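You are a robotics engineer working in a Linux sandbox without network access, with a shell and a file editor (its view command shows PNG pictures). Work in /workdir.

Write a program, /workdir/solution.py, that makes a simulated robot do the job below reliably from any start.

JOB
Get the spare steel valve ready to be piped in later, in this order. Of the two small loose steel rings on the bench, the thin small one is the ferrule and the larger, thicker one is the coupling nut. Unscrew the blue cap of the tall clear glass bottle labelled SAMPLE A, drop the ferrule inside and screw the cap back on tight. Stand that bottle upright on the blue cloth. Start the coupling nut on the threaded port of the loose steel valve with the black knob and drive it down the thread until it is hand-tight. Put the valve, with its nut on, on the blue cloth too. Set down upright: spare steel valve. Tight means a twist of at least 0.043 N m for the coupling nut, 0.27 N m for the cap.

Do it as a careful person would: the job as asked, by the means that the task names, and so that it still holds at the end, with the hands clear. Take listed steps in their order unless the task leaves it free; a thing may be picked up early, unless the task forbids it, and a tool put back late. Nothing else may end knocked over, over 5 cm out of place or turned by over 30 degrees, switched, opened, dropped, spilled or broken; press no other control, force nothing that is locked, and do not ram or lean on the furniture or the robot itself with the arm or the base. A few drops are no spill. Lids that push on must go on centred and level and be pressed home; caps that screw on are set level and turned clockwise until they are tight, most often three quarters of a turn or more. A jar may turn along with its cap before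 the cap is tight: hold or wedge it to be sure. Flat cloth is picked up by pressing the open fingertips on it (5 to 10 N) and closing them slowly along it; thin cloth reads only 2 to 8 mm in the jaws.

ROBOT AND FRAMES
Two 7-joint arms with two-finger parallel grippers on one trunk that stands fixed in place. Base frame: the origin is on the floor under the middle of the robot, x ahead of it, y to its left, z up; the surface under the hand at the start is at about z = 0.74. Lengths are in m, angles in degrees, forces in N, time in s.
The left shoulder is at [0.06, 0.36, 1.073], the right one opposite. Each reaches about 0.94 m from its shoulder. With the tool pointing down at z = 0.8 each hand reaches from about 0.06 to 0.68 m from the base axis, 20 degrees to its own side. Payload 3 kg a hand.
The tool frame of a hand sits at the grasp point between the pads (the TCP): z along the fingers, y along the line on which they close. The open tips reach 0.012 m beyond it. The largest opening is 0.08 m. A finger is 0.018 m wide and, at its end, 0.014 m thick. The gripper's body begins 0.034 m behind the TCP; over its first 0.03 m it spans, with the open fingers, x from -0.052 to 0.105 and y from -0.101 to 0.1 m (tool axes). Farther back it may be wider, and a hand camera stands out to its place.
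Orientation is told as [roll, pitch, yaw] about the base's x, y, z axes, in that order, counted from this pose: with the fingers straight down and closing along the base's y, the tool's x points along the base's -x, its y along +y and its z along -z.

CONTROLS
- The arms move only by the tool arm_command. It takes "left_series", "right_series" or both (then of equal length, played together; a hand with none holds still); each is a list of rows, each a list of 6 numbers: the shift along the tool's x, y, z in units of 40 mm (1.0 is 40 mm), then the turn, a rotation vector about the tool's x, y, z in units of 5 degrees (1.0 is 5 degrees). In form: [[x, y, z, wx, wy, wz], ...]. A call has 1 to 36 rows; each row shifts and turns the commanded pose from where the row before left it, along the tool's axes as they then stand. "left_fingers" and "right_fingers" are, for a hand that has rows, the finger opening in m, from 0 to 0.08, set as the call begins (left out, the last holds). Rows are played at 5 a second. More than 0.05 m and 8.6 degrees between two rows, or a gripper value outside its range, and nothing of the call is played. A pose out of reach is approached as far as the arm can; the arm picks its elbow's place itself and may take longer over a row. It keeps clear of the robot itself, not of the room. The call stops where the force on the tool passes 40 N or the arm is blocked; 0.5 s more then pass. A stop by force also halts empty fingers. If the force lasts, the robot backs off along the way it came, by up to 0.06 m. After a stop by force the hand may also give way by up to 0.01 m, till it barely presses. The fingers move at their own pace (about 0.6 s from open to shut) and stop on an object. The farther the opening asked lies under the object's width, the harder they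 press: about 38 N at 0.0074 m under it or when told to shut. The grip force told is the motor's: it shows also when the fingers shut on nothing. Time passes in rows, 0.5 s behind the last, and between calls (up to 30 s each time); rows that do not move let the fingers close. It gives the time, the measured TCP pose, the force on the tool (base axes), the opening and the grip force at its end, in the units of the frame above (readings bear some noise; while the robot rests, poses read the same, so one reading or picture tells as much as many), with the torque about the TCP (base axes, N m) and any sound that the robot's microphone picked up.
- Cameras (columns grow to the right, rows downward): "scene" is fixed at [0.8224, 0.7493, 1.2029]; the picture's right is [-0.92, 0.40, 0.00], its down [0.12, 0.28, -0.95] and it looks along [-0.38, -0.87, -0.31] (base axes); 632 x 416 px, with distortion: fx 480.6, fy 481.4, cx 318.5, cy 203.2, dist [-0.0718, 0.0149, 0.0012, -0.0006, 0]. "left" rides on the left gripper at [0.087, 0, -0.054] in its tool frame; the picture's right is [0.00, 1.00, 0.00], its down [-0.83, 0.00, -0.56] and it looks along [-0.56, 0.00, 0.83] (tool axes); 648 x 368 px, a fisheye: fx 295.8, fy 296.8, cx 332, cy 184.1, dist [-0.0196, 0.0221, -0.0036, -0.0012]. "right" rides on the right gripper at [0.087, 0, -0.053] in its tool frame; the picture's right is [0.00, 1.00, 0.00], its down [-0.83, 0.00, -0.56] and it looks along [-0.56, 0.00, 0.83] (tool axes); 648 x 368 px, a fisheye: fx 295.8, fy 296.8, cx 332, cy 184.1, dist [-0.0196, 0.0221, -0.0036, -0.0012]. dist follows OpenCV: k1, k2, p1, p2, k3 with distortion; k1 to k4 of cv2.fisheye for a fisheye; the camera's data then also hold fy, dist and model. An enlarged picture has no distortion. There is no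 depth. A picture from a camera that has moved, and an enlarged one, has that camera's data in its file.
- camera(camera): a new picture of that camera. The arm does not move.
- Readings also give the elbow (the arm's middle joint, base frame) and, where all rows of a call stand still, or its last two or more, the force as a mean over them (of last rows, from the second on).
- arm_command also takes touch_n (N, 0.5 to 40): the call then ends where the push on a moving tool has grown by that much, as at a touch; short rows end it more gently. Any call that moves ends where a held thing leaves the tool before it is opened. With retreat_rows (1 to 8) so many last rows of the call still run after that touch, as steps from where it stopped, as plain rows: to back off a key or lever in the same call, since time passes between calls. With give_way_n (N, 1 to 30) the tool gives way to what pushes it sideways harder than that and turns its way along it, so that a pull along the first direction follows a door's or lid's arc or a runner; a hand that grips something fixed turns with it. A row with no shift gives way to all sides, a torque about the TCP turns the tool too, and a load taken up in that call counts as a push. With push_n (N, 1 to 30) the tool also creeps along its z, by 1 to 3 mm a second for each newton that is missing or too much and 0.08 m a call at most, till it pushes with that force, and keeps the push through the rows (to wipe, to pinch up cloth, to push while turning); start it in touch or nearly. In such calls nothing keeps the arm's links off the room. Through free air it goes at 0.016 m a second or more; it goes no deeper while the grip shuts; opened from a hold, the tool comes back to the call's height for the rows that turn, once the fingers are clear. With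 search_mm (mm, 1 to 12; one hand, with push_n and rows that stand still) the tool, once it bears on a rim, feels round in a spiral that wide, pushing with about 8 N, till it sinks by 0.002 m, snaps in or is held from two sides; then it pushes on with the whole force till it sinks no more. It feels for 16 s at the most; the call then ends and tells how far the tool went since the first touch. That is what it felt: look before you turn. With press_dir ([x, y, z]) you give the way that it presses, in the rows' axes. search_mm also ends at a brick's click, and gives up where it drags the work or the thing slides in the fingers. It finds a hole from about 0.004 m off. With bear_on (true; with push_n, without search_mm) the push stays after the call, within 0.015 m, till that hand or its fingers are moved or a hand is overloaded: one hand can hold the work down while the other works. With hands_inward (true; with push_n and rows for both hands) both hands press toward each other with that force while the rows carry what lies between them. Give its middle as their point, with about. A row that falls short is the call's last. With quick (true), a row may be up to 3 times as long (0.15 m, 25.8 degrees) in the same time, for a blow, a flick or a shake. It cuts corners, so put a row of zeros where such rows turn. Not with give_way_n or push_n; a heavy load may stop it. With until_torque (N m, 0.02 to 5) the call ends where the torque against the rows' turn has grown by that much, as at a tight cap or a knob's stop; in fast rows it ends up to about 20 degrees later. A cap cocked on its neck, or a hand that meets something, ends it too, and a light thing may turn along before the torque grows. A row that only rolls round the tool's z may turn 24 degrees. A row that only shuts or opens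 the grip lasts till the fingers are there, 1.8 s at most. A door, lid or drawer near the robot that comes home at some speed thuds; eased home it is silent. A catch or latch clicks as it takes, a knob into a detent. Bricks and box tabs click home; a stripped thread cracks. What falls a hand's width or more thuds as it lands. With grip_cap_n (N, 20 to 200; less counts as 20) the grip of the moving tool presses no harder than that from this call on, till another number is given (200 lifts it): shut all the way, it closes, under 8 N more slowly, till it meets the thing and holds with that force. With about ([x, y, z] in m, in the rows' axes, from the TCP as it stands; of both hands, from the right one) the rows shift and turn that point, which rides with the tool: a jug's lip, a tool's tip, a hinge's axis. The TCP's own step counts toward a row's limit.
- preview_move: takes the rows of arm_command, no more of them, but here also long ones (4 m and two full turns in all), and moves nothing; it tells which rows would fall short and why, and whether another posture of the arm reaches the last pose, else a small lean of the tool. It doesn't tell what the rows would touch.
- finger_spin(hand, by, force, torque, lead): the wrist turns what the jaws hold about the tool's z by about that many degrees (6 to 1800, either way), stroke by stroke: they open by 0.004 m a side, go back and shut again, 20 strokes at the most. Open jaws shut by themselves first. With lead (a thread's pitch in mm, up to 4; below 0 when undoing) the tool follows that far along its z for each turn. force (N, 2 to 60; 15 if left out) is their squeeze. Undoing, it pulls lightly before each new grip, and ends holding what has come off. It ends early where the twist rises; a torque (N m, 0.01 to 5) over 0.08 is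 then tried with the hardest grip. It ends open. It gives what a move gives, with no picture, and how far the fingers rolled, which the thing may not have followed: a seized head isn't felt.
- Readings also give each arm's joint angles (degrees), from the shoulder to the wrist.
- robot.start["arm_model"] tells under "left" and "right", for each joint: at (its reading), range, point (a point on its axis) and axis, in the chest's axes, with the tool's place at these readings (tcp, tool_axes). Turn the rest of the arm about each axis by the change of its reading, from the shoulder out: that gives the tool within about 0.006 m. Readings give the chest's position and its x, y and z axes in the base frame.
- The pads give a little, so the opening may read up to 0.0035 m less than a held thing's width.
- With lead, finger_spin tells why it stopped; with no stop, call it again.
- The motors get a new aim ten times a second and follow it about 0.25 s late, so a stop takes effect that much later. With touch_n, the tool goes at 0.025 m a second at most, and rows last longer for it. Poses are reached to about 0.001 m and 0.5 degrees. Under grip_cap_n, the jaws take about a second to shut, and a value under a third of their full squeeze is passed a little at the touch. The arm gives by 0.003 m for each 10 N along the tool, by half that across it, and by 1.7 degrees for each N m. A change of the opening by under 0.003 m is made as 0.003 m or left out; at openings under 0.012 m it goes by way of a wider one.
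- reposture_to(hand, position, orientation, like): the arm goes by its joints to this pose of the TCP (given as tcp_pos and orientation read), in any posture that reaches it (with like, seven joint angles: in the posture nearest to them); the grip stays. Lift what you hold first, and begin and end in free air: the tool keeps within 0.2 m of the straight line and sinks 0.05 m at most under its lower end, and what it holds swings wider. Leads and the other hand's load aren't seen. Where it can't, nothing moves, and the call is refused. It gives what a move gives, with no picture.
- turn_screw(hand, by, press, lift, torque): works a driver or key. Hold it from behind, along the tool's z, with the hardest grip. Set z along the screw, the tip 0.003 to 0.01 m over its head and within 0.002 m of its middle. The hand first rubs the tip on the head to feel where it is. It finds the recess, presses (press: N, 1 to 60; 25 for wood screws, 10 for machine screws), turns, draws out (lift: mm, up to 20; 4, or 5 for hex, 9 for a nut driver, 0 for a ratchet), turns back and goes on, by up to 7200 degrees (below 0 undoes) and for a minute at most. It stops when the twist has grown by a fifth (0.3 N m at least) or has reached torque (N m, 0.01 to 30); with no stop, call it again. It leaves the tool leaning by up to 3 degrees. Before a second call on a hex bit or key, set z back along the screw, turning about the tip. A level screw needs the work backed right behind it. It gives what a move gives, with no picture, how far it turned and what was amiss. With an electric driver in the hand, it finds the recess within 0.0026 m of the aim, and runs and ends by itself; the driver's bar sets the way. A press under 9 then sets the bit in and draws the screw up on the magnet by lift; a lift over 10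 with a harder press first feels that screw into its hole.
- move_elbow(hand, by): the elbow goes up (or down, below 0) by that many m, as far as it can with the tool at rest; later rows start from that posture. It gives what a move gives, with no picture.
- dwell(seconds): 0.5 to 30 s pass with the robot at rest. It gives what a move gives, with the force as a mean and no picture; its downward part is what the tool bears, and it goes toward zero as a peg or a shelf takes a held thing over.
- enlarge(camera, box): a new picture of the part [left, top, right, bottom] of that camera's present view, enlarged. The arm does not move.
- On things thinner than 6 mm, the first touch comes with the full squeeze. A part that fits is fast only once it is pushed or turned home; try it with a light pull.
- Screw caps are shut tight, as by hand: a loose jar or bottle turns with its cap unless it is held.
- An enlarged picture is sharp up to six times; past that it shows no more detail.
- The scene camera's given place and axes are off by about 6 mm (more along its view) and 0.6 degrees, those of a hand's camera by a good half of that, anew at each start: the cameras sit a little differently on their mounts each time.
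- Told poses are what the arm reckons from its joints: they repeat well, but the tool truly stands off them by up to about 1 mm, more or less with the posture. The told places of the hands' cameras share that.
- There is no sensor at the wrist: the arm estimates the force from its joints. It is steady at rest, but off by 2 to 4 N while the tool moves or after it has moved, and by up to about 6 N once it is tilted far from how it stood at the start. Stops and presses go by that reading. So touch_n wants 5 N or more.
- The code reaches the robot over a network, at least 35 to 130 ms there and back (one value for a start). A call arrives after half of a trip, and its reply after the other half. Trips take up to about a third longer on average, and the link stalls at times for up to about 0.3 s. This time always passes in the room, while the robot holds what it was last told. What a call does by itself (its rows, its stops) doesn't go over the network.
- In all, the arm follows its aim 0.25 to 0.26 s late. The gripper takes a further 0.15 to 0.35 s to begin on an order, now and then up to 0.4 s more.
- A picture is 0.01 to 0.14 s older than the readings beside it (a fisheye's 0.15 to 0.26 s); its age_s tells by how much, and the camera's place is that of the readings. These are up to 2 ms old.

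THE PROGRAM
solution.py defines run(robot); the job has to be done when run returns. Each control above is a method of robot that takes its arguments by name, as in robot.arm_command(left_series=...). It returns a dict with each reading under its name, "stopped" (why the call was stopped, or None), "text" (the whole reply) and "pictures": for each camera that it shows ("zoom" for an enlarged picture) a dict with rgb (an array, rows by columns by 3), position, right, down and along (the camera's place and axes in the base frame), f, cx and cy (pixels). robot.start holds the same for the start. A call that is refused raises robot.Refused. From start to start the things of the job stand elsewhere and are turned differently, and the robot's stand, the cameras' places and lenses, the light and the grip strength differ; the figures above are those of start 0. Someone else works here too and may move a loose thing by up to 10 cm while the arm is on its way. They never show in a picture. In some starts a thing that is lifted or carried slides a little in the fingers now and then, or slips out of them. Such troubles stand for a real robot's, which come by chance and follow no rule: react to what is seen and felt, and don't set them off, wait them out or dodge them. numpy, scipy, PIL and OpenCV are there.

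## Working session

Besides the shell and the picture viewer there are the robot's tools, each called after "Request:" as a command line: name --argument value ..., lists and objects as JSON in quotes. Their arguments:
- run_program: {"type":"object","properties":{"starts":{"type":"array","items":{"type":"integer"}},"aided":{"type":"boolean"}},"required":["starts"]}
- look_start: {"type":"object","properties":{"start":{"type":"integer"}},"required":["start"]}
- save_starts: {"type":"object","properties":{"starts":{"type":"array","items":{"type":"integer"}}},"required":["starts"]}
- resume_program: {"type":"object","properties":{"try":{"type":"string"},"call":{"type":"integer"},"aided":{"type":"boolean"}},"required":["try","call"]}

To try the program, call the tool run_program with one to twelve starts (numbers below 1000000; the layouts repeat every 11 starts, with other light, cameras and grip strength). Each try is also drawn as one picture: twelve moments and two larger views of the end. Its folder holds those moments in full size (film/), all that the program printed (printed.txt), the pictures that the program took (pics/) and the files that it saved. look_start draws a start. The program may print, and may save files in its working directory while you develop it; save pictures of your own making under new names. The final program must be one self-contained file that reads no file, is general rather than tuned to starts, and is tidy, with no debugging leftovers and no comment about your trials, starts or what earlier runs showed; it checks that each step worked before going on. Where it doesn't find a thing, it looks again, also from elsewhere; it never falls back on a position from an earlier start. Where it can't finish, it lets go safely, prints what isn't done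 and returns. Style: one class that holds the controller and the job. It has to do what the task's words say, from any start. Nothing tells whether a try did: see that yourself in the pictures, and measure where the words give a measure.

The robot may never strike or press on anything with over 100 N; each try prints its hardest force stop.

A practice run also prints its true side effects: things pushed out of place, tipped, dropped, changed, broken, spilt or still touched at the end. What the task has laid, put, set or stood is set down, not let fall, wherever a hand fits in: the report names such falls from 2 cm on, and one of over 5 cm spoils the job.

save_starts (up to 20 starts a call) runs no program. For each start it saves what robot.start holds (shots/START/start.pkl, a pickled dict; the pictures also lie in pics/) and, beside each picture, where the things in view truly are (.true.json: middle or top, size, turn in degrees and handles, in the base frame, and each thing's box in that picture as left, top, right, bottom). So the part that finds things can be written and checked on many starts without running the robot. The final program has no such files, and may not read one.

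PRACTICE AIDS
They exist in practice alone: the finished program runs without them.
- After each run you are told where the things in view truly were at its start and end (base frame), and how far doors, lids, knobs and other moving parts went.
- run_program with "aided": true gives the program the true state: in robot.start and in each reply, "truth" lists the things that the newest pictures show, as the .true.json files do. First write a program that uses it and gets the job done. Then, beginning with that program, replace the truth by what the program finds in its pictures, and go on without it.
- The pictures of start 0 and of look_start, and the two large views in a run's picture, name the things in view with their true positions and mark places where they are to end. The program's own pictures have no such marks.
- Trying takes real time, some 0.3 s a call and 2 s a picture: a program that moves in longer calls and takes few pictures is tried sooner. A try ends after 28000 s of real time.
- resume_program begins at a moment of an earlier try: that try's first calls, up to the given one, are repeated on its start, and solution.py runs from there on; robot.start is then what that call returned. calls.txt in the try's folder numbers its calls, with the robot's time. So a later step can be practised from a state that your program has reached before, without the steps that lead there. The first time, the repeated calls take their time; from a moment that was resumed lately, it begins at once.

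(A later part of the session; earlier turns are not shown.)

```bash
cd /workdir && sed -n 1,400p main.py
```

```text
"""Seals the ferrule in the sample bottle, fits the coupling nut to the valve, and stands both on the cloth.

The right hand looks, carries and turns; the left hand steadies the bottle or the valve from the side.
Parts are recognised by their round edges, in pictures warped to a plan view at the height of each edge.
Lengths are in m, angles in degrees.
"""
import contextlib
import itertools
from types import SimpleNamespace

import cv2
import numpy as np
from scipy import ndimage
from scipy.optimize import least_squares
from scipy.spatial.transform import Rotation

BENCH = 0.74
UP = np.array([0.0, 0.0, 1.0])
FINGERS_DOWN = np.diag([-1.0, 1.0, -1.0])
SHOULDERS = {"left": np.array([0.06, 0.36, 1.073]), "right": np.array([0.06, -0.36, 1.073])}
REST = {"left": np.array([0.35, 0.45, 1.15]), "right": np.array([0.45, -0.36, 1.1])}
REST_JOINTS = [0, -28, 0, 143, 0, 66, -90]
TRAVEL_HEIGHT = 0.99
HOVER = 0.07
WIDE_OPEN = 0.08
PAD_REACH = 0.007  # how far past the TCP the pads of a leaning hand still pinch a ring safely

# The bench map: a grid in x and y, and the heights at which free room is worked out.
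CELL = 0.004
MAP_X = np.arange(0.18, 1.08, CELL)
MAP_Y = np.arange(-0.76, 0.48, CELL)
MAP_SPOTS = np.stack(np.meshgrid(MAP_X, MAP_Y, [BENCH], indexing="ij"), -1)[:, :, 0]
LAYER = 0.008
LAYERS = BENCH + LAYER * np.arange(42)
WHOLE_BENCH = (np.array([0.62, -0.18]), 0.44)

# Poses of the right hand from which the whole bench is seen: x, y, z, yaw, lean.
SURVEY = [(0.44, -0.46, 1.05, 0, 28), (0.44, -0.20, 1.05, 10, 28), (0.42, 0.06, 1.07, 30, 28),
          (0.50, -0.10, 1.04, 90, 20), (0.50, -0.36, 1.04, 90, 20), (0.60, -0.45, 1.10, 170, 30),
          (0.60, -0.20, 1.10, 180, 30), (0.60, 0.05, 1.10, 200, 30), (0.74, -0.10, 1.06, 195, 34),
          (0.76, -0.34, 1.06, 180, 34)]

# The gripper behind its fingers, as boxes in the tool frame: two opposite corners each.
HAND_BOXES = [((-0.03, -0.11, -0.113), (0.03, 0.11, -0.037)), ((0.03, -0.015, -0.09), (0.113, 0.015, -0.042)),
              ((-0.053, -0.03, -0.087), (-0.03, 0.03, -0.048)), ((-0.04, -0.06, -0.29), (0.04, 0.045, -0.13))]

# Round edges that show from above: radius and height over the bench. A third one shows only from afar.
CAPPED_EDGES = [(0.0234, 0.141)]
MOUTH_EDGES = [(0.0153, 0.136), (0.0184, 0.136)]
CAP_EDGES = [(0.0234, 0.025)]
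FERRULE_EDGES = [(0.0078, 0.0075), (0.0122, 0.003)]
NUT_EDGES = [(0.0084, 0.015), (0.0164, 0.015)]
PORT_EDGES = [(0.008, 0.1), (0.0132, 0.1), (0.0235, 0.053)]
FITTED_EDGES = [(0.0084, 0.102), (0.0164, 0.102), (0.0235, 0.053)]


class ValveJob:
    """The controller of both arms, and the job. A step that goes wrong raises RuntimeError and is tried anew."""

    def __init__(self, robot):
        self.robot = robot
        self.state = dict(robot.start)
        self.troubles = (RuntimeError, robot.Refused)
        # match: the least edge score that counts as seen; grip: the TCP's height over the part's foot;
        # width: what the jaws read on it; spot: where its foot was last seen; sink: how far it slips over its
        # thread before it is turned; sweep: the angle of one stroke; torque: the twist that counts as tight.
        self.bottle = SimpleNamespace(name="bottle", edges=CAPPED_EDGES, match=0.42, radius=0.036, height=0.142,
                                      grip=0.134, width=0.047, spot=None)
        self.cap = SimpleNamespace(name="cap", edges=CAP_EDGES, match=0.42, radius=0.024, height=0.026,
                                   grip=0.018, width=0.047, spot=None, sink=0.016, pitch=0.004, sweep=110, torque=0.45)
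        self.ferrule = SimpleNamespace(name="ferrule", edges=FERRULE_EDGES, match=0.33, radius=0.013, height=0.008,
                                       grip=0.0135, width=0.024, spot=None)
        self.nut = SimpleNamespace(name="nut", edges=NUT_EDGES, match=0.38, radius=0.017, height=0.015,
                                   grip=0.015, width=0.032, spot=None, sink=0.009, pitch=0.003, sweep=70, torque=0.3)
        self.valve = SimpleNamespace(name="valve", edges=PORT_EDGES, match=0.33, radius=0.066, height=0.1,
                                     grip=0.098, width=0.026, spot=None)
        self.parts = [self.bottle, self.cap, self.ferrule, self.nut, self.valve]
        self.held = None        # the part in the right hand
        self.grasp = None       # the pose in which it was taken
        self.steadied = None    # the part in the left hand
        self.side_hold = None   # how the left hand got there
        self.mount_error = np.zeros(6)
        self.lens = self.view_from(robot.start["pictures"]["right"])
        self.unblocked = self.past_the_hand(self.lens)
        self.hand_points = np.vstack([self.box_points(*corners) for corners in HAND_BOXES])
        self.sheet_drawn = 0.0  # how far the sheet under a ring has been slid
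        self.empty_floor = None
        self.front_edge = None  # the x from which on the bench surely bears a part: that of the cloth's near edge
        self.relief = self.bare = self.cloth = self.room = None

    # ------------------------------------------------------------------ geometry

    @staticmethod
    def toward(heading):
        return np.array([np.cos(np.radians(heading)), np.sin(np.radians(heading)), 0.0])

    @staticmethod
    def wrapped(angle, middle=0.0):
        return (angle - middle + 180) % 360 - 180 + middle

    @staticmethod
    def apart(first, second):
        """Distance in plan."""
        return np.linalg.norm((first - second)[..., :2], axis=-1)

    @staticmethod
    def bearing(position, hand="right"):
        """The heading of a position as seen from a shoulder."""
        offset = position - SHOULDERS[hand]
        return np.degrees(np.arctan2(offset[1], offset[0]))

    @staticmethod
    def orient(yaw, lean=0.0):
        """Tool axes for a yaw, with the fingers swung about their closing line toward the camera's side."""
        return Rotation.from_euler("yz", [lean, yaw], degrees=True).as_matrix() @ FINGERS_DOWN

    def swing_and_yaw(self, position, axes, hand="right"):
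        """Splits tool axes into a swing off the vertical and a yaw, counted within the wrist's range."""
        hinge = np.cross(-UP, axes[:, 2])
        size = np.linalg.norm(hinge)
        swing = hinge / max(size, 1e-9) * np.arctan2(size, -axes[2, 2])
        upright = Rotation.from_rotvec(-swing).as_matrix() @ axes @ FINGERS_DOWN
        middle = self.bearing(position) + 45 if hand == "right" else 0.0
        return swing, self.wrapped(np.degrees(np.arctan2(upright[1, 0], upright[0, 0])), middle)

    @staticmethod
    def wrist(position, axes, hand="right"):
        """The middle of the wrist's pitch joint, and the way from the tool's axis to it."""
        flange = position - 0.207 * axes[:, 2]
        inward = SHOULDERS[hand] - flange
        inward -= inward @ axes[:, 2] * axes[:, 2]
        inward /= np.linalg.norm(inward)
        return flange + 0.088 * inward, inward

    def stretch(self, position, axes, hand="right"):
        """Distance from the shoulder to the wrist; the arm spans from 0.225 to 0.719."""
        return np.linalg.norm(self.wrist(position, axes, hand)[0] - SHOULDERS[hand])

    def strain(self, position, axes):
        """A cost that grows as the right arm comes near to folding up or stretching out."""
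        stretch = self.stretch(position, axes)
        return max(0.0, (0.26 - stretch) / 0.025, (stretch - 0.712) / 0.012) ** 2

    @staticmethod
    def box_points(low, high):
        ticks = [np.linspace(a, b, int(abs(b - a) / 0.025) + 2) for a, b in zip(low, high)]
        return np.array(list(itertools.product(*ticks)))

    def hand_shape(self, position, axes, opening, hand="right"):
        """Points that outline the fingers, the gripper and the wrist in a pose."""
        fingers = [(x, side * (opening / 2 + thickness), z) for x in (-0.009, 0.009) for side in (-1, 1)
                   for thickness, z in ((0.014, 0.012), (0.02, -0.01), (0.028, -0.03))]
        middle, inward = self.wrist(position, axes, hand)
        across = np.cross(axes[:, 2], inward) * (1 if hand == "right" else -1)
        housing = self.box_points((-0.045, -0.056, -0.045), (0.045, 0.13, 0.045))
        return np.vstack([position + np.vstack([fingers, self.hand_points]) @ axes.T,
                          middle + housing @ np.array([inward, across, axes[:, 2]])])

    def part_shape(self, part, foot):
        return foot + part.radius * np.array([self.toward(angle) for angle in range(0, 360, 20)])

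    @staticmethod
    def opening_for(part):
        return min(WIDE_OPEN, part.width + 0.028)

    @staticmethod
    def least_lift(part):
        """A low carrying height, at which the fingertips would still pass over the part if it fell."""
        return part.height - part.grip + 0.019

    # ------------------------------------------------------------------ arms

    def call(self, control, **arguments):
        reply = getattr(self.robot, control)(**arguments)
        self.state.update(reply)
        return reply

    def pose(self, hand="right"):
        turn = Rotation.from_euler("xyz", self.state[hand + "_orientation"], degrees=True)
        return np.array(self.state[hand + "_tcp_pos"], float), turn.as_matrix() @ FINGERS_DOWN

    def yaw(self):
        return self.swing_and_yaw(*self.pose())[1]

    def rows(self, hand, poses, step, turn):
        """The rows that lead from where the hand stands through these poses."""
        position, axes = self.pose(hand)
        rows = []
        for goal, goal_axes in poses:
            start = position
            swing, yaw = self.swing_and_yaw(position, axes, hand)
            goal_swing, goal_yaw = self.swing_and_yaw(goal, goal_axes, hand)
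            angle = abs(goal_yaw - yaw) + np.degrees(np.linalg.norm(goal_swing - swing))
            count = max(1, int(np.ceil(max(np.linalg.norm(goal - start) / step, angle / turn))))
            for share in np.arange(1, count + 1) / count:
                next_position = start + share * (goal - start)
                next_axes = (Rotation.from_rotvec(swing + share * (goal_swing - swing)).as_matrix()
                             @ self.orient(yaw + share * (goal_yaw - yaw)))
                spin = Rotation.from_matrix(axes.T @ next_axes).as_rotvec(degrees=True)
                rows.append([*(axes.T @ (next_position - position) / 0.04).tolist(), *(spin / 5).tolist()])
                position, axes = next_position, next_axes
        return rows

    def play(self, hand, rows, opening=None, **options):
        """Plays rows; gives the reason if they were stopped."""
        if opening is not None:
            options[hand + "_fingers"] = opening
        for first in range(0, len(rows), 36):
            stopped = self.call("arm_command", **{hand + "_series": rows[first:first + 36]}, **options)["stopped"]
            if stopped:
                return stopped
        return None

    def move(self, *poses, hand="right", step=0.04, **options):
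        return self.play(hand, self.rows(hand, poses, step, 7.5), **options)

    def go(self, *poses, hand="right", within=0.004, **options):
        """A move that has to arrive; it is corrected while it ends farther off than within."""
        for way in (poses, poses[-1:], poses[-1:]):
            stopped = self.move(*way, hand=hand, **options)
            if stopped:
                raise RuntimeError(f"the {hand} hand was held up ({stopped})")
            miss = np.linalg.norm(self.pose(hand)[0] - poses[-1][0])
            if miss < within:
                return
        if miss > 0.004:
            raise RuntimeError(f"the {hand} hand fell short")

    def reaches(self, *poses, hand="right"):
        rows = self.rows(hand, poses, 0.1, 25)
        return "fall short" not in self.robot.preview_move(**{hand + "_series": rows[:36]})["text"]

    def grip(self, opening, hand="right", **options):
        self.play(hand, [[0.0] * 6] * 3, opening, **options)
        return self.state[hand + "_grip_width"]

    def holds(self, part):
        return abs(self.state["right_grip_width"] - part.width) < 0.005

    def touch_down(self, lowest):
        """Lowers the right hand gently toward a pose; gives the height at which it bears on something, or None."""
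        return self.pose()[0][2] if self.move(lowest, step=0.002, touch_n=5) else None

    def twist(self, angle, rise=0.0, pace=6.0, **options):
        """Turns the right hand clockwise; gives the reason of a stop and how far it got."""
        count = int(np.ceil(abs(angle) / pace))
        before = self.yaw()
        stopped = self.play("right", [[0.0, 0.0, -rise / count / 0.04, 0.0, 0.0, angle / count / 5]] * count,
                            **options)
        return stopped, before - self.yaw()

    def aloft(self, position):
        """The place above a position from which the right hand travels freely."""
        radius = np.clip(self.apart(position, SHOULDERS["right"]), 0.38, 0.76 if position[2] > 1.0 else 0.72)
        above = SHOULDERS["right"] + radius * self.toward(self.bearing(position))
        above[2] = max(position[2], TRAVEL_HEIGHT)
        return above

    def way_to(self, position, axes):
        here, present = self.pose()
        return [(self.aloft(here), present), (self.aloft(position), axes), (position, axes)]

    def rest_right(self):
        self.go(*self.way_to(REST["right"], self.orient(90)))

    def elbow_drift(self):
        """How far the right elbow has swung out of the upright plane through shoulder and wrist."""
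        aside = self.toward(self.bearing(self.wrist(*self.pose())[0]) + 90)
        return abs((np.array(self.state["right_elbow"]) - SHOULDERS["right"]) @ aside)

    def straighten(self):
        """Puts the right elbow back on top if it has drifted, so that the joints keep their range."""
        if self.elbow_drift() > 0.1:
            self.rest_right()
            self.call("reposture_to", hand="right", position=REST["right"].tolist(), orientation=[0, 0, 90],
                      like=REST_JOINTS)

    # ------------------------------------------------------------------ pictures

    def view_from(self, picture):
        """A picture of the right hand's camera, with the camera's told place in the tool frame."""
        position, axes = self.pose()
        return SimpleNamespace(
            rgb=picture["rgb"], position=position, axes=axes, mount=(picture["position"] - position) @ axes,
            aim=axes.T @ np.array([picture["right"], picture["down"], picture["along"]], float).T,
            focus=np.array([picture["f"], picture.get("fy", picture["f"])]),
            centre=np.array([picture["cx"], picture["cy"]]),
            fisheye=picture["dist"] if picture.get("model") == "fisheye" else None)

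    def camera_pose(self, view, error=None):
        error = self.mount_error if error is None else error
        return (view.position + view.axes @ (view.mount + error[:3]),
                view.axes @ Rotation.from_rotvec(error[3:]).as_matrix() @ view.aim)

    @staticmethod
    def bulge(view, angle):
        return np.polyval([*view.fisheye[::-1], 1.0], angle ** 2)

    def pixels(self, view, points):
        place, axes = self.camera_pose(view)
        seen = ((points - place) @ axes).astype(np.float32)
        if view.fisheye is None:
            scale = 1 / np.maximum(seen[..., 2], 1e-6)
        else:
            off_axis = np.hypot(seen[..., 0], seen[..., 1]) + 1e-9
            angle = np.minimum(np.arctan2(off_axis, seen[..., 2]), 1.5)
            scale = angle * self.bulge(view, angle) / off_axis
        return (seen[..., :2] * scale[..., None] * view.focus + view.centre).astype(np.float32)

    def rays(self, view, pixels):
        """Directions of a fisheye picture's pixels, in the camera's axes."""
        flat = (pixels - view.centre) / view.focus
        angle = radius = np.linalg.norm(flat, axis=-1, keepdims=True) + 1e-9
        for _ in range(10):
            angle = radius / self.bulge(view, angle)
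        return np.concatenate([flat / radius * np.sin(angle), np.cos(angle)], -1)

    def past_the_hand(self, view):
        """The pixels of a wide picture that the open gripper leaves free."""
        pixels = np.dstack(np.mgrid[:view.rgb.shape[0], :view.rgb.shape[1]][::-1])
        rays = self.rays(view, pixels) @ view.aim.T
        hit = view.mount + rays * (0.02 - view.mount[0]) / np.minimum(rays[..., :1], -1e-6)
        fingers = (hit[..., 2] < 0.012) & (abs(hit[..., 1]) > 0.026) & (abs(hit[..., 1]) < 0.075)
        rim = np.linalg.norm(pixels - view.centre, axis=-1) > 305
        return (~(fingers | (hit[..., 2] < -0.018) | rim)).astype(np.uint8)

    def wide_view(self):
        self.call("dwell", seconds=0.5)
        return self.view_from(self.call("camera", camera="right")["pictures"]["right"])

    def close_view(self, point, reach):
        """An enlarged picture of what lies within reach of a point."""
        self.call("dwell", seconds=0.5)
        self.lens.position, self.lens.axes = self.pose()
        size = np.array(self.lens.rgb.shape[1::-1])
        distance = np.linalg.norm(point - self.camera_pose(self.lens)[0])
        half = int(min(self.lens.focus[0] * reach / distance, size[1] / 2 - 1))
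        middle = np.clip(self.pixels(self.lens, point), half, size - half).astype(int)
        box = [*(middle - half).tolist(), *(middle + half).tolist()]
        return self.view_from(self.call("enlarge", camera="right", box=box)["pictures"]["zoom"])

    def plan_view(self, view, spots, height, image=None):
        """Warps a picture onto a grid of spots, at a height over the bench."""
        image = view.rgb if image is None else image
        return cv2.remap(image, self.pixels(view, spots + height * UP), None, cv2.INTER_LINEAR)

    @staticmethod
    def patch(middle, reach, cell):
        ticks = np.arange(-reach, reach + cell / 2, cell)
        return np.stack(np.meshgrid(middle[0] + ticks, middle[1] + ticks, [BENCH], indexing="ij"), -1)[:, :, 0]

    def calibrate(self, views):
        """Finds how the camera sits on its mount, so that the rays of matching features meet."""
        sift = cv2.SIFT_create(2000, contrastThreshold=0.015)
        features = []
        for view in views:
            points, codes = sift.detectAndCompute(cv2.cvtColor(view.rgb, cv2.COLOR_RGB2GRAY), self.unblocked)
            features.append((self.rays(view, np.array([point.pt for point in points]) - 0.25), codes))
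        pairs = []
        for i, j in itertools.combinations(range(len(views)), 2):
            for best, second in cv2.BFMatcher().knnMatch(features[i][1], features[j][1], 2):
                if best.distance < 0.8 * second.distance:
                    pairs.append((i, j, features[i][0][best.queryIdx], features[j][0][best.trainIdx]))
        first, second, first_rays, second_rays = map(np.array, zip(*pairs))

        def meeting(error):
            places, axes = map(np.array, zip(*[self.camera_pose(view, error) for view in views]))
            a = np.einsum("nij,nj->ni", axes[first], first_rays)
            b = np.einsum("nij,nj->ni", axes[second], second_rays)
            base, normal = places[second] - places[first], np.cross(a, b)
            spread = np.linalg.norm(normal, axis=1) + 1e-9
            normal /= spread[:, None]
            ranges = np.array([np.sum(np.cross(base, ray) * normal, 1) / spread for ray in (b, a)])
            height = places[first, 2] + a[:, 2] * ranges[0]
            plausible = (ranges.min(0) > 0.15) & (ranges.min(0) < 0.9) & (spread > 0.1) & (abs(height - 0.85) < 0.15)
            return np.sum(base * normal, 1) / (np.hypot(*ranges) + 1e-9), plausible

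        error = np.zeros(6)
        for gate, scale in ((0.03, 0.005), (0.008, 0.002), (0.005, 0.0015)):
            miss, used = meeting(error)
            used &= abs(miss) < gate
            if used.sum() < 100:
                raise RuntimeError("the pictures show too little to set up the camera")
            error = least_squares(lambda e: np.r_[meeting(e)[0][used], 0.3 * e[:3], 0.15 * e[3:]], error,
                                  loss="cauchy", f_scale=scale, x_scale=0.01).x
        self.mount_error = error

    # ------------------------------------------------------------------ finding parts

    def edge_score(self, view, edges, spots, blur):
        """For each spot, how evenly all of these round edges show about it."""
        cell = spots[1, 0, 0] - spots[0, 0, 0]
        fields, scores = {}, []
        for radius, height in edges:
            if height not in fields:
                shade = np.log(self.plan_view(view, spots, height).astype(np.float32) + 15)
                shade = cv2.GaussianBlur(shade, (0, 0), blur)
                gx, gy = cv2.Sobel(shade, -1, 1, 0) / 8, cv2.Sobel(shade, -1, 0, 1) / 8
                power = (gx * gx + gy * gy).sum(2) + 0.0022
                fields[height] = (gx * gx - gy * gy).sum(2) / power, (2 * gx * gy).sum(2) / power
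```

```bash
cd /workdir && sed -n 400,760p main.py
```

```text
                fields[height] = (gx * gx - gy * gy).sum(2) / power, (2 * gx * gy).sum(2) / power
            size = int(radius / cell) + 4
            y, x = np.mgrid[-size:size + 1, -size:size + 1]
            angle = np.arctan2(y, x)
            ring = np.exp(-((np.hypot(x, y) - radius / cell) / 0.99) ** 2)
            sectors = []
            for middle in np.radians(np.arange(0, 360, 60)):
                weight = ring * np.exp(8 * np.cos(angle - middle))
                weight /= weight.sum()
                sectors.append(sum(cv2.filter2D(field, -1, (weight * wave(2 * angle)).astype(np.float32))
                                   for field, wave in zip(fields[height], (np.cos, np.sin))))
            scores.append(np.mean(sectors, 0) - 0.7 * np.std(sectors, 0))
        return (np.mean(scores, 0) + np.min(scores, 0)) / 2

    def candidates(self, part, views, middle, reach):
        """The likeliest spots of a part in a square about middle, best first."""
        spots = self.patch(middle, reach, 0.001 if part.edges[-1][0] < 0.02 else 0.0015)
        best = np.zeros((2 if len(views) < 6 else 3, *spots.shape[:2]), np.float32)
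        for view in views:
            best = np.sort([*best, self.edge_score(view, part.edges, spots, 0.7)], 0)[1:]
        score = best.mean(0)
        score[self.apart(spots, SHOULDERS["right"]) > 0.93] = 0
        for other in self.parts:
            if other is not part and other.spot is not None:
                score[self.apart(spots, other.spot) < min(other.radius, 0.03)] = 0
        found = []
        for _ in range(3):
            peak = np.unravel_index(score.argmax(), score.shape)
            if score[peak] > 0.3 * part.match:
                found.append(spots[peak].copy())
            score[self.apart(spots, spots[peak]) < 0.025] = 0
        return found

    def sighting(self, part, guess):
        """The exact spot of a part near a guess, as seen from where the hand is; None if it is not there."""
        view = self.close_view(guess + part.edges[0][1] * UP, 0.06)
        spots = self.patch(guess, 0.05, 0.0005)
        score = self.edge_score(view, part.edges[:2], spots, 1.0) * (self.apart(spots, guess) < 0.025)
        peak = np.unravel_index(score.argmax(), score.shape)
        spot = spots[peak]
        if score[peak] < part.match:
            return None
        if part is self.ferrule:
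            as_nut = self.edge_score(view, self.nut.edges, spots, 1.0)[self.apart(spots, spot) < 0.01].max()
            if as_nut > score[peak]:
                return None
        weight = np.maximum(score - 0.7 * score[peak], 0) * (self.apart(spots, spot) < 0.002)
        return np.tensordot(weight, spots, 2) / weight.sum()

    def views_from(self, poses):
        views = []
        for position, axes in poses:
            way = self.way_to(position, axes)
            if self.reaches(*way) and not self.move(*way, opening=WIDE_OPEN):
                views.append(self.wide_view())
        if not views:
            raise RuntimeError("no place to look from is in reach")
        return views

    def survey_views(self):
        return self.views_from([(np.array(pose[:3]), self.orient(*pose[3:])) for pose in SURVEY])

    def views_about(self, spot, turns=(20, 100, 180)):
        """Pictures straight down on a spot, with the hand on different sides."""
        return self.views_from([(self.aloft(spot), self.orient(self.bearing(spot) + turn, 30)) for turn in turns])

    def guesses(self, part):
        """Spots at which to try for a part: where it was, then from new looks near there, then all over."""
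        last = part.spot
        if last is not None:
            yield last
            yield from self.candidates(part, self.views_about(last), last, 0.2)
        yield from self.candidates(part, self.survey_views(), *WHOLE_BENCH)

    def knob_heading(self):
        """Which way the valve's knob points, by the green collar next to it."""
        spot = self.valve.spot
        self.go(*self.way_to(self.aloft(spot), self.orient(self.bearing(spot) + 45, 30)))
        spots = self.patch(spot, 0.06, 0.001)
        red, green, blue = self.plan_view(self.close_view(spot + 0.03 * UP, 0.09), spots, 0.035).astype(float).T
        greenness = ((green - red) / (green + red + 20) * (green > 0.85 * blue)).T
        greenness = cv2.GaussianBlur(greenness, (0, 0), 3) * (abs(self.apart(spots, spot) - 0.042) < 0.01)
        offset = spots[np.unravel_index(greenness.argmax(), greenness.shape)] - spot
        return np.degrees(np.arctan2(offset[1], offset[0]))

    # ------------------------------------------------------------------ the bench map

    def top_view(self, views):
        """The bench's colours from above, and which cells were seen."""
        stack = np.array([self.plan_view(view, MAP_SPOTS, 0.0) for view in views], float)
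        seen = np.array([self.plan_view(view, MAP_SPOTS, 0.0, self.unblocked) > 0 for view in views])
        top = np.ma.median(np.ma.array(stack, mask=np.repeat(~seen[..., None], 3, -1)), 0)
        return top.filled(0.0), seen.any(0)

    def map_cloth(self, views):
        """Maps how far each cell lies inside the blue cloth (below 0: outside it)."""
        top, seen = self.top_view(views)
        blueness = (top[..., 2] + 10) / (top[..., 0] + 10)
        blue = (blueness > 1.22 * np.median(blueness[seen])) & (top[..., 1] > np.median(top[seen, 1]))
        labels, _ = ndimage.label(ndimage.binary_opening(blue, iterations=3))
        sizes = np.bincount(labels.ravel(), minlength=2)[1:]
        if sizes.max() * CELL ** 2 < 0.015:
            raise RuntimeError("the blue cloth is not to be seen")
        outline = cv2.minAreaRect(cv2.findNonZero((labels == sizes.argmax() + 1).astype(np.uint8)))
        cloth = cv2.fillConvexPoly(np.zeros(labels.shape, np.uint8), np.int32(cv2.boxPoints(outline).round()), 1)
        self.cloth = CELL * (ndimage.distance_transform_edt(cloth) - ndimage.distance_transform_edt(1 - cloth))

    def cloth_middle(self):
        return MAP_SPOTS[self.cloth > 0].mean(0)

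    def map_bare(self, views):
        """Maps how far each cell lies from anything that is not bare bench."""
        top, seen = self.top_view(views)
        brightness = top.max(2)
        bare = seen & (brightness < 1.3 * np.median(brightness[seen]) + 45) & (self.cloth < 0)
        self.bare = CELL * ndimage.distance_transform_edt(ndimage.binary_closing(bare, iterations=1))

    def map_relief(self, views):
        """Maps the height of what stands on the bench: the level at which the pictures agree best."""
        shades = [np.dstack([cv2.GaussianBlur(np.log(cv2.cvtColor(view.rgb, cv2.COLOR_RGB2GRAY) + np.float32(15)),
                                              (0, 0), 1.0), self.unblocked.astype(np.float32)]) for view in views]
        heights = LAYER * np.arange(27)
        costs, exposure = [], None
        for height in heights:
            plans = np.array([self.plan_view(view, MAP_SPOTS, height, shade) for view, shade in zip(views, shades)])
            shade, seen = plans[..., 0], ndimage.minimum_filter(plans[..., 1] > 0.99, (1, 3, 3))
            if exposure is None:
                mean = (shade * seen).sum(0) / np.maximum(seen.sum(0), 1)
                exposure = np.float32([np.median((one - mean)[mask]) for one, mask in zip(shade, seen)])
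            shade = shade - exposure[:, None, None]
            slope = np.array(np.gradient(shade, axis=(1, 2)))
            slope /= np.sqrt((slope ** 2).sum(0) + 0.03 ** 2)
            total, count = np.full(shade.shape[1:], -0.5, np.float32), 2
            for i, j in itertools.combinations(range(len(views)), 2):
                both = seen[i] & seen[j]
                agreement = (slope[:, i] * slope[:, j] - 0.3 * (slope[:, i] - slope[:, j]) ** 2).sum(0)
                total += both * (agreement + 0.25 - np.minimum(abs(shade[i] - shade[j]), 0.6) / 1.2)
                count = count + both
            costs.append(0.6 * min(height, 0.05) - cv2.GaussianBlur(total / count, (0, 0), 1.5))
        smoothed = 0
        for axis, direction in itertools.product((1, 2), (1, -1)):
            run = np.moveaxis(np.array(costs), axis, 0)[::direction]
            for line in range(1, len(run)):
                before = run[line - 1] - run[line - 1].min(0)
                run[line] += np.minimum(np.minimum(before, ndimage.minimum_filter1d(before, 3, 0) + 0.45), 3.0)
            smoothed = smoothed + np.moveaxis(run[::direction], 0, axis)
        relief = ndimage.grey_opening(heights[smoothed.argmin(0)], (5, 5))
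        for part in (self.bottle, self.valve):
            if part.spot is not None:
                relief[self.apart(MAP_SPOTS, part.spot) < 0.06] = 0
        relief[MAP_X < self.front_edge + 0.03] = 0
        labels, _ = ndimage.label(relief > 0.02)
        solid = np.bincount(labels.ravel(), np.where(self.bare > 0, 0.2, 1.0).ravel()) * CELL ** 2 > 0.0015
        self.relief = relief * (solid[labels] & (labels > 0))

    @staticmethod
    def cells(points):
        return (np.clip(np.rint((points[..., 0] - MAP_X[0]) / CELL).astype(int), 0, len(MAP_X) - 1),
                np.clip(np.rint((points[..., 1] - MAP_Y[0]) / CELL).astype(int), 0, len(MAP_Y) - 1))

    def map_room(self, *ignored):
        """Maps, layer by layer, the distance to the relief, the other parts and the steadying hand."""
        tops = self.relief.copy()
        for part in self.parts:
            if part.spot is not None and not any(part is other for other in ignored):
                covered = self.apart(MAP_SPOTS, part.spot) < part.radius
                tops[covered] = np.maximum(tops[covered], part.height)
        if self.steadied:
            points = self.hand_shape(*self.pose("left"), self.state["left_grip_width"], "left")
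            np.maximum.at(tops, self.cells(points), points[:, 2] - BENCH)
        self.room = np.array([CELL * cv2.distanceTransform(
            ((tops == 0) | (BENCH + tops + 0.008 < level)).astype(np.uint8), cv2.DIST_L2, 5) for level in LAYERS])

    def crowding(self, points, wanted=0.04):
        """A cost from 0, where the points have the wanted room about them, to 1, where they touch something."""
        layers = np.clip(((points[..., 2] - BENCH) / LAYER).astype(int), 0, len(LAYERS) - 1)
        room = self.room[(layers, *self.cells(points))].min(-1)
        return np.maximum(1 - room / wanted, 0) ** 2

    # ------------------------------------------------------------------ picking up and setting down

    def plan_grasp(self, part, spot, turn):
        """The roomiest grasp in reach, with a yaw near turn off the arm's bearing; leaned only if it must be.

        For a part beyond the arm's reach it is the nearest pose, which tells by how much it falls short.
        """
        self.map_room(part)
        bearing = self.bearing(spot)
        upright = [(angle, 0, 0.0) for angle in range(-105, 196, 15)]
        leaned = [(angle, lean, 0.0) for angle in (-30, -15, 0, 15, 30, 150, 165, 180, 195)
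                  for lean in (8, 14, 20, 26, 33, 40, 47)]
        outstretched = [(angle, 47, short) for angle in (165, 180) for short in np.arange(0.002, 0.04, 0.002)]
        options = []
        for angle, lean, short in upright + leaned + outstretched:
            axes = self.orient(bearing + angle, lean)
            position = spot + part.grip * UP - short * self.toward(bearing)
            hover = position - HOVER * axes[:, 2]
            if self.stretch(position, axes) > 0.719:
                continue
            crowding = max(self.crowding(self.hand_shape(place, axes, self.opening_for(part)))
                           for place in (position, hover, (hover + self.aloft(hover)) / 2))
            cost = (2 * crowding + self.strain(position, axes) + abs(angle - turn) / 1500
                    + (0.15 + lean / 200 if lean else 0) + (1 + 30 * short if short else 0))
            if crowding < 0.9:
                options.append((cost, SimpleNamespace(position=position, axes=axes, lean=lean, short=short)))
        for _, grasp in sorted(options, key=lambda option: option[0])[:10]:
            if self.reaches(*self.way_to(grasp.position - HOVER * grasp.axes[:, 2], grasp.axes),
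                            (grasp.position + 0.002 * UP, grasp.axes)):
                return grasp
        return None

    def hover_over(self, part, turn=90):
        """Finds a part and leaves the open hand over it; gives the grasp."""
        for guess in self.guesses(part):
            self.straighten()
            for _ in range(3):
                grasp = self.plan_grasp(part, guess, turn)
                if grasp is None:
                    break
                self.go(*self.way_to(grasp.position - HOVER * grasp.axes[:, 2], grasp.axes), opening=WIDE_OPEN)
                spot = self.sighting(part, guess)
                if spot is None:
                    break
                part.spot = spot
                if self.apart(spot, guess) < (0.0015 if grasp.lean > 40 else 0.006):
                    grasp.position += spot - guess
                    return grasp
                guess = spot
        raise RuntimeError(f"the {part.name} is not to be found within reach")

    def pick(self, part, turn=90):
        self.take(part, self.hover_over(part, turn))

    def take(self, part, grasp):
        if grasp.short > PAD_REACH:
            raise RuntimeError(f"the {part.name} is out of reach")
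        position, axes = grasp.position, grasp.axes
        self.go((position - 0.03 * axes[:, 2], axes), (position + 0.006 * UP, axes), step=0.01, touch_n=8,
                opening=self.opening_for(part))
        if part.grip < 0.016:
            bench = self.touch_down((position - 0.009 * UP, axes))
            if bench is None or bench > position[2] + 0.004:
                raise RuntimeError(f"the fingers did not come down beside the {part.name}")
            position[2] = bench + 0.0015
        self.go((position, axes), step=0.004, within=0.001)
        self.grip(0.0)
        if not self.holds(part):
            raise RuntimeError(f"the jaws missed the {part.name}")
        grasp.position = self.pose()[0]
        self.held, self.grasp = part, grasp

    def route(self, goal, yaw, bend):
        """Poses that take the held part on a curve to a goal, as low as is clear, and what they cost."""
        part, grasp = self.held, self.grasp
        start, first_yaw = self.pose()[0], self.yaw()
        middle = (start + goal) / 2 + bend * np.cross(UP, goal - start)
        length = self.apart(start, middle) + self.apart(middle, goal)
        count = int(max(length / 0.015, abs(yaw - first_yaw) / 5)) + 3
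        lifts = np.arange(self.least_lift(part), 0.22, LAYER)
        places, axes, heights, cost = [], [], [], length
        for share in np.linspace(0, 1, count):
            place = (1 - share) ** 2 * start + 2 * share * (1 - share) * middle + share ** 2 * goal
            place[2] = BENCH + part.grip
            axes.append(self.orient(first_yaw + share * (yaw - first_yaw), grasp.lean))
            points = np.vstack([self.hand_shape(place, axes[-1], part.width),
                                self.part_shape(part, place - part.grip * UP)])
            costs = self.crowding(points + lifts[:, None, None] * UP, 0.025) + 3 * lifts
            overhang = max(self.front_edge + 0.05 - place[0], 0)
            cost += (4 * costs.min() + self.strain(place, axes[-1]) + 50 * overhang) / count
            places.append(place)
            heights.append(place[2] + lifts[costs.argmin()])
        heights[0], heights[-1] = max(heights[0], start[2]), max(heights[-1], goal[2])
        for index, place in enumerate(places):
            place[2] = np.max(heights - 0.02 * abs(np.arange(count) - index))
        return cost, list(zip(places, axes))

    def carry(self, goal, yaw):
        """Takes the held part to a TCP position."""
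        part = self.held
        self.map_room(part)
        yaw = self.wrapped(yaw, self.bearing(goal) + 45)
        _, poses = min((self.route(goal, yaw, bend) for bend in (0, -0.4, 0.4, -0.8, 0.8, -1.3, 1.3)),
                       key=lambda route: route[0])
        self.go(poses[0], step=0.005)
        self.go(*poses[1:], (goal, poses[-1][1]), step=0.02)
        if not self.holds(part):
            raise RuntimeError(f"the {part.name} slipped out of the fingers")

    def plan_place(self, unwanted, turns=range(-90, 181, 30)):
        """A spot and a yaw at which to set the held part down, given a map of how unwanted each cell is."""
        part = self.held
        self.map_room(part)
        spots, costs = MAP_SPOTS[::3, ::3].reshape(-1, 3), unwanted[::3, ::3].ravel()
        options = []
        for index in np.argsort(costs)[:400]:
            spot = spots[index]
            position = spot + part.grip * UP
            cost = costs[index] + 2 * self.crowding(self.part_shape(part, spot), 0.03)
            for turn in turns:
                yaw = self.bearing(spot) + turn
                axes = self.orient(yaw, self.grasp.lean)
                crowding = self.crowding(self.hand_shape(position, axes, self.opening_for(part)))
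                options.append((cost + 2 * crowding + self.strain(position, axes) + abs(yaw - self.yaw()) / 3000,
                                index, yaw))
        _, index, yaw = min(options)
        return spots[index], yaw

    def put_down(self, spot, yaw):
        """Carries the held part to a spot, lowers it until it stands, lets go and backs off."""
        part, axes = self.held, self.orient(yaw, self.grasp.lean)
        position = spot + part.grip * UP
        self.carry(position + self.least_lift(part) * UP, yaw)
        for _ in range(2):
            height = self.touch_down((position - 0.01 * UP, axes))
            if height is None:
                raise RuntimeError(f"the {part.name} found nothing to stand on")
            if height < position[2] + 0.007:
                break
        self.let_go()

    def let_go(self):
        part, self.held = self.held, None
        position, axes = self.pose()
        part.spot = np.array([*position[:2], BENCH])
        if part.grip < 0.016:
            self.move((position + 0.001 * UP, axes))
        self.grip(self.opening_for(part))
        self.go((position + 0.005 * UP, axes), (position - HOVER * axes[:, 2], axes), step=0.015)

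    def draw_sheet(self, part, distance):
        """Slides the sheet on which a part lies a little toward the robot, under the fingertips."""
        self.map_room()
        bearing = self.bearing(part.spot)
        pull = -distance * self.toward(bearing)
        options = []
        for back, turn in itertools.product(np.arange(0.11, 0.2, 0.02), range(-90, 181, 30)):
            line = part.spot - np.linspace(0.02, back + 0.03, 20)[:, None] * self.toward(bearing)
            position, axes = part.spot - back * self.toward(bearing) + 0.014 * UP, self.orient(bearing + turn)
            if self.bare[self.cells(line)].max() == 0:
                crowding = max(self.crowding(self.hand_shape(position + shift, axes, 0.04)) for shift in (0, pull))
                options.append((crowding + self.strain(position, axes) + back / 10, back, turn))
        if not options or min(options)[0] > 0.4 or self.sheet_drawn + distance > 0.045:
            raise RuntimeError(f"the {part.name} is out of reach")
        _, back, turn = min(options)
        spot, axes = part.spot - back * self.toward(bearing), self.orient(bearing + turn)
        self.go(*self.way_to(spot + HOVER * UP, axes), opening=0.04)
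        self.go((spot + 0.021 * UP, axes), step=0.01, touch_n=8)
        self.touch_down((spot + 0.005 * UP, axes))
        self.play("right", [[0.0] * 6] * 3, push_n=6)
        self.move((self.pose()[0] + pull, axes), step=0.003, push_n=6)
        self.sheet_drawn += distance
        part.spot = part.spot + pull
        self.go((self.pose()[0] + HOVER * UP, axes), step=0.01)

    def bring_near(self, part):
        """Moves a ring that lies far out to where the fingers can take it straight down; gives that grasp."""
        for _ in range(4):
            grasp = self.hover_over(part)
            if not grasp.lean:
                return grasp
            if grasp.short > PAD_REACH:
```

```bash
cd /workdir && sed -n 760,1100p main.py
```

```text
            if grasp.short > PAD_REACH:
                self.draw_sheet(part, min(grasp.short + 0.015, 0.04))
            else:
                self.take(part, grasp)
                beyond = np.maximum(self.apart(MAP_SPOTS, SHOULDERS["right"]) - 0.75, 0)
                self.put_down(*self.plan_place(self.apart(MAP_SPOTS, part.spot) + 10 * beyond,
                                               turns=(150, 165, 180)))
        raise RuntimeError(f"the {part.name} cannot be taken from above")

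    def off_the_bare_bench(self, part):
        """A map of how unfit each cell is for standing a part on the bench."""
        depth = MAP_SPOTS[..., 0] - self.front_edge
        near_edge, far_back = np.maximum(0.095 - depth, 0), np.maximum(depth - 0.205, 0)
        return (5 * np.maximum(part.radius + 0.01 - self.bare, 0) + far_back
                + 20 * (near_edge + np.maximum(self.cloth + 0.055, 0)))

    # ------------------------------------------------------------------ steadying with the left hand

    def side_hold_at(self, part, spot, heading):
        """The left hand's poses for holding a part from the side: coming in, standing off, and holding."""
        height, lean, back, opening = (0.057, 88, 0.07, WIDE_OPEN) if part is self.bottle else (0.076, 94, 0.05, 0.05)
        ahead, axes = self.toward(heading), self.orient(heading + 180, lean)
        entry = (spot - (back + 0.03) * ahead + 0.26 * UP, self.orient(heading + 180, 80))
        return SimpleNamespace(spot=spot, heading=heading, opening=opening, entry=entry,
                               stand_off=(spot - back * ahead + height * UP, axes),
                               hold=(spot - 0.0045 * ahead + height * UP, axes))

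    def plan_workplace(self, part, *ignored):
        """The side hold on bare bench at which both hands have the most room, and how crowded that is."""
        self.map_room(part, *ignored)
        from_cloth = self.apart(MAP_SPOTS, self.cloth_middle())
        unwanted = self.off_the_bare_bench(part) + 0.3 * self.apart(MAP_SPOTS, part.spot) + 0.6 * from_cloth
        unwanted += 3 * np.maximum(from_cloth - 0.3, 0) * (part is self.bottle)
        spots, costs = MAP_SPOTS[::5, ::5].reshape(-1, 3), unwanted[::5, ::5].ravel()
        options = []
        for index, swing in itertools.product(np.argsort(costs)[:350], (14, 24, 34)):
            spot = spots[index]
            side = self.side_hold_at(part, spot, self.bearing(spot, "left") - swing)
            position, axes = spot + part.grip * UP, self.orient(side.heading + 180)
            if not 0.4 < self.stretch(*side.hold, "left") < 0.69 or self.strain(position, axes) > 0:
                continue
            crowding = self.crowding(np.vstack([
                self.part_shape(part, spot), self.hand_shape(position, axes, WIDE_OPEN),
                *(self.hand_shape(*pose, side.opening, "left") for pose in (side.stand_off, side.hold))]), 0.05)
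            options.append((costs[index] + 2 * crowding + abs(swing - 24) / 500, crowding, side))
        self.rest_right()
        for _, crowding, side in sorted(options, key=lambda option: option[0])[:30]:
            if self.reaches(side.entry, side.stand_off, side.hold, hand="left"):
                return side, crowding
        raise RuntimeError(f"there is no room to work on the {part.name}")

    def watch(self, part, heading):
        """Looks at a part that should not have moved far, from the side opposite the left hand."""
        self.straighten()
        axes = self.orient(heading + 180)
        position = part.spot + (part.grip + HOVER) * UP
        if self.apart(self.pose()[0], position) > 0.02:
            self.go(*self.way_to(position, axes), opening=WIDE_OPEN)
        else:
            self.go((position, axes), opening=WIDE_OPEN)
        spot = self.sighting(part, part.spot)
        if spot is None:
            raise RuntimeError(f"the {part.name} is not where it should be")
        part.spot = spot

    def steady(self, part, heading):
        """Takes hold of a standing part with the left hand."""
        self.watch(part, heading)
        self.side_hold = side = self.side_hold_at(part, part.spot, heading)
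        self.go(side.entry, hand="left", opening=side.opening)
        self.go(side.stand_off, hand="left", step=0.015, touch_n=10)
        self.watch(part, heading)
        self.side_hold = side = self.side_hold_at(part, part.spot, heading)
        self.go(side.stand_off, side.hold, hand="left", step=0.005, touch_n=8)
        width = self.grip(0.0, "left")
        if abs(width - (0.069 if part is self.bottle else 0.023)) > 0.005:
            raise RuntimeError(f"the left hand missed the {part.name}")
        self.watch(part, heading)
        self.steadied = part

    def withdraw_left(self):
        """Lets go with the left hand and takes it to rest."""
        side, self.side_hold, self.steadied = self.side_hold, None, None
        if side is not None:
            self.grip(side.opening, "left")
            self.move(side.stand_off, hand="left", step=0.008)
            self.move(side.entry, hand="left", step=0.025)
        self.go((REST["left"], self.orient(0)), hand="left", opening=WIDE_OPEN)

    # ------------------------------------------------------------------ threads

    def regrip(self, part, position, yaw):
        self.grip(part.width + 0.013)
        self.go((position, self.orient(yaw)), within=0.001)
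        self.grip(0.0)
        if not self.holds(part):
            raise RuntimeError(f"the jaws lost the {part.name}")

    def seat(self, part, rim):
        """Sets the held cap or nut over a thread whose top is at rim, and feels it down; gives the TCP's place."""
        yaw, depth = self.side_hold.heading + 180, part.sink
        on_rim = rim + (self.grasp.position[2] - BENCH) * UP
        self.carry(on_rim + 0.02 * UP, yaw)
        self.go((on_rim + 0.006 * UP, self.orient(yaw)), step=0.005, touch_n=8)
        self.touch_down((on_rim - (depth + 0.004) * UP, self.orient(yaw)))
        if self.pose()[0][2] > on_rim[2] - 0.65 * depth:
            self.play("right", [[0.0] * 6] * 3, push_n=8, search_mm=4)
        if self.pose()[0][2] > on_rim[2] - 0.65 * depth:
            raise RuntimeError(f"the {part.name} did not go over the thread")
        return on_rim - depth * UP

    def screw_down(self, part, position):
        """Turns a seated cap or nut clockwise until it twice resists the torque; gives how far it went."""
        turned, resisted = 0.0, False
        while turned < 1100:
            self.regrip(part, position - part.pitch * min(turned, 450) / 360 * UP,
                        self.side_hold.heading + 180 + part.sweep / 2)
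            stopped, angle = self.twist(30 if resisted else part.sweep, pace=2 if resisted else 5, push_n=5,
                                        until_torque=part.torque)
            turned += angle
            if resisted and stopped:
                return turned
            resisted = bool(stopped)
        raise RuntimeError(f"the {part.name} does not get tight")

    def unscrew(self, part, position, strokes):
        """Turns a cap or nut anticlockwise, from that many strokes on pulling lightly, until it comes off."""
        middle, rise = self.side_hold.heading + 180, part.pitch * part.sweep / 360
        for stroke in range(1, 13):
            self.regrip(part, position, middle - part.sweep / 2)
            self.twist(-part.sweep, rise=rise)
            position = position + rise * (stroke <= strokes) * UP
            if stroke >= strokes:
                axes = self.orient(middle + part.sweep / 2)
                if not self.move((position + 0.03 * UP, axes), step=0.002, touch_n=7) and self.holds(part):
                    self.held = part
                    return
                self.grip(part.width + 0.013)
                self.move((position, axes), step=0.003, touch_n=8)
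        raise RuntimeError(f"the {part.name} does not come off")

    def fasten(self, part, rim):
        """Takes the cap or the nut and screws it down tight; one that binds on the thread is taken off again."""
        self.take(part, self.bring_near(part))
        position = self.seat(part, rim)
        self.held = part.spot = None
        try:
            if self.screw_down(part, position) < 240:
                raise RuntimeError(f"the {part.name} jammed on the thread")
        except RuntimeError:
            self.unscrew(part, position, 1)
            raise
        self.grip(self.opening_for(part))

    # ------------------------------------------------------------------ the job

    def survey(self):
        self.withdraw_left()
        views = self.survey_views()
        self.calibrate(views)
        for part in (self.bottle, self.valve, self.nut, self.ferrule):
            part.spot = next(iter(self.candidates(part, views, *WHOLE_BENCH)), None)
        self.map_cloth(views)
        self.front_edge = MAP_SPOTS[self.cloth > 0, 0].min()
        self.map_bare(views)
        self.map_relief(views)

    def shift(self, part, spot, rotation=0.0):
        """Moves a standing part to a spot and, if the grasp is an upright one, turns it."""
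        self.pick(part, 45 - rotation / 2)
        swing = self.bearing(spot) - self.bearing(part.spot)
        if self.grasp.lean:
            rotation = swing
        self.put_down(spot, np.clip(self.yaw() + rotation, self.bearing(spot) - 100, self.bearing(spot) + 195))

    def fetch_ferrule(self):
        self.bring_near(self.ferrule)

    def fetch_nut(self):
        self.bring_near(self.nut)

    def hold_bottle(self):
        self.hover_over(self.bottle)
        side, crowding = self.plan_workplace(self.bottle)
        if crowding > 0.15 and self.valve.spot is not None:
            side, _ = self.plan_workplace(self.bottle, self.valve)
            in_the_way = np.vstack([self.hand_shape(*side.stand_off, WIDE_OPEN, "left"), side.spot])
            taken = np.zeros(self.bare.shape, bool)
            taken[self.cells(in_the_way)] = True
            near = np.maximum(self.valve.radius + 0.09 - CELL * ndimage.distance_transform_edt(~taken), 0)
            self.pick(self.valve)
            unwanted = self.off_the_bare_bench(self.valve) + 10 * near + self.apart(MAP_SPOTS, self.valve.spot)
            self.put_down(*self.plan_place(unwanted))
        self.shift(self.bottle, side.spot)
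        self.steady(self.bottle, side.heading)

    def open_bottle(self):
        cap, middle = self.cap, self.side_hold.heading + 180
        self.watch(self.bottle, self.side_hold.heading)
        position = self.bottle.spot + self.bottle.grip * UP
        self.go((position, self.orient(middle - 55)), step=0.01, touch_n=8, opening=self.opening_for(cap))
        self.unscrew(cap, position, 4)
        self.bottle.edges, cap.spot = MOUTH_EDGES, self.bottle.spot
        self.grasp = SimpleNamespace(position=self.bottle.spot + cap.grip * UP, lean=0)

    def park_cap(self):
        if self.held:
            unwanted = self.off_the_bare_bench(self.cap) + abs(self.apart(MAP_SPOTS, self.bottle.spot) - 0.13)
            self.put_down(*self.plan_place(unwanted))

    def bottle_floor(self):
        """The inside of the open bottle's floor, seen straight down through its mouth."""
        spot = self.bottle.spot
        for turn in (180, 225, 135, 90):
            axes = self.orient(self.side_hold.heading + turn, 20)
            way = self.way_to(spot + 0.29 * UP - axes @ (self.lens.mount + self.mount_error[:3]), axes)
            if self.reaches(*way):
                break
        self.go(*way, within=0.001)
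        spots = self.patch(spot, 0.03, 0.0005)
        floor = self.plan_view(self.close_view(spot + 0.01 * UP, 0.06), spots, 0.01)
        return cv2.GaussianBlur(floor.min(2).astype(float), (0, 0), 2) * (self.apart(spots, spot) < 0.027)

    def ferrule_inside(self):
        """Whether something bright has come to lie in the bottle since the first look into it."""
        floor = self.bottle_floor()
        if self.empty_floor is None:
            self.empty_floor = floor
        return (floor > 1.25 * self.empty_floor + 10).sum() > 400

    def drop_ferrule(self):
        self.watch(self.bottle, self.side_hold.heading)
        if not self.ferrule_inside():
            self.take(self.ferrule, self.bring_near(self.ferrule))
            yaw = self.side_hold.heading + 180
            over_mouth = self.bottle.spot + (0.139 + self.grasp.position[2] - BENCH) * UP
            self.carry(over_mouth + 0.02 * UP, yaw)
            self.go((over_mouth, self.orient(yaw)), step=0.004, within=0.0008, touch_n=8)
            self.grip(self.opening_for(self.ferrule))
            self.held, self.ferrule.spot = None, self.bottle.spot
            if not self.ferrule_inside():
                raise RuntimeError("the ferrule is not to be seen in the bottle")
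        self.ferrule.spot = None

    def close_bottle(self):
        if self.bottle.edges is MOUTH_EDGES:
            self.fasten(self.cap, self.bottle.spot + 0.136 * UP)
            self.bottle.edges = CAPPED_EDGES
        self.watch(self.bottle, self.side_hold.heading)

    def on_cloth(self, part):
        self.hover_over(part)
        self.map_cloth(self.views_about(self.cloth_middle(), turns=(20, 100)))
        return self.cloth[self.cells(part.spot)] > 0.045

    def stand_on_cloth(self, part, offset):
        self.withdraw_left()
        self.pick(part)
        unwanted = (2 * self.apart(MAP_SPOTS, self.cloth_middle() + offset)
                    + 20 * np.maximum(0.06 - self.cloth, 0))
        self.put_down(*self.plan_place(unwanted))
        if not self.on_cloth(part):
            raise RuntimeError(f"the {part.name} is not well on the cloth")

    def stand_bottle(self):
        self.stand_on_cloth(self.bottle, np.array([0.05, 0.05, 0.0]))

    def hold_valve(self):
        """Stands the valve at a workplace with its knob and clamp out of the left hand's way, and steadies it."""
        self.hover_over(self.valve)
        side, _ = self.plan_workplace(self.valve)
        for _ in range(4):
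            rotation = self.wrapped(side.heading + 65 - self.knob_heading())
            if abs(rotation) < 30 and self.apart(self.valve.spot, side.spot) < 0.012:
                return self.steady(self.valve, side.heading)
            self.shift(self.valve, side.spot, rotation)
        raise RuntimeError("the valve cannot be brought round")

    def fit_nut(self):
        if self.valve.edges is PORT_EDGES:
            self.fasten(self.nut, self.valve.spot + 0.1 * UP)
            self.valve.edges, self.valve.width = FITTED_EDGES, self.nut.width
            self.valve.height = self.valve.grip = FITTED_EDGES[0][1]
        self.watch(self.valve, self.side_hold.heading)

    def stand_valve(self):
        self.stand_on_cloth(self.valve, np.array([-0.04, -0.04, 0.0]))

    def finish(self):
        if not self.on_cloth(self.bottle):
            self.stand_bottle()

    def recover(self):
        """Brings the hands into a state from which the step can begin anew."""
        self.call("dwell", seconds=1.0)
        position, axes = self.pose()
        if self.held and not self.holds(self.held):
            self.held.spot, self.held = np.array([*position[:2], BENCH]), None
        if self.held:
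            self.move((position + 0.012 * UP, axes), step=0.004)
            unwanted = np.minimum(self.off_the_bare_bench(self.held), 0.3) + 2 * self.apart(MAP_SPOTS, position)
            self.put_down(*self.plan_place(unwanted))
        position, axes = self.pose()
        self.grip(min(WIDE_OPEN, max(self.state["right_grip_width"] + 0.015, 0.05)))
        if position[2] < TRAVEL_HEIGHT - 0.05:
            self.move((position - 0.05 * axes[:, 2], axes), step=0.015)
        if self.side_hold and not self.steadied:
            self.withdraw_left()

    def attempt(self, step, tries=4):
        for tried in range(1, tries + 1):
            try:
                if tried > 1:
                    self.recover()
                return step()
            except self.troubles:
                if tried == tries:
                    raise

    def stand_down(self):
        """Leaves both hands empty and clear of the bench."""
        for step in (self.recover, self.recover, self.rest_right, self.withdraw_left):
            with contextlib.suppress(*self.troubles):
                step()

    def run(self):
        steps = [(self.survey, "look over the bench"),
                 (self.fetch_ferrule, "get the ferrule within reach"),
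                 (self.hold_bottle, "take hold of the bottle"),
                 (self.open_bottle, "unscrew the cap"),
                 (self.park_cap, "lay the cap aside"),
                 (self.drop_ferrule, "drop the ferrule into the bottle"),
                 (self.close_bottle, "screw the cap on tight"),
                 (self.stand_bottle, "stand the bottle on the cloth"),
                 (self.fetch_nut, "get the nut within reach"),
                 (self.hold_valve, "take hold of the valve"),
                 (self.fit_nut, "screw the nut onto the valve"),
                 (self.stand_valve, "stand the valve on the cloth"),
                 (self.finish, "check that the bottle is still on the cloth")]
        for index, (step, _) in enumerate(steps):
            try:
```

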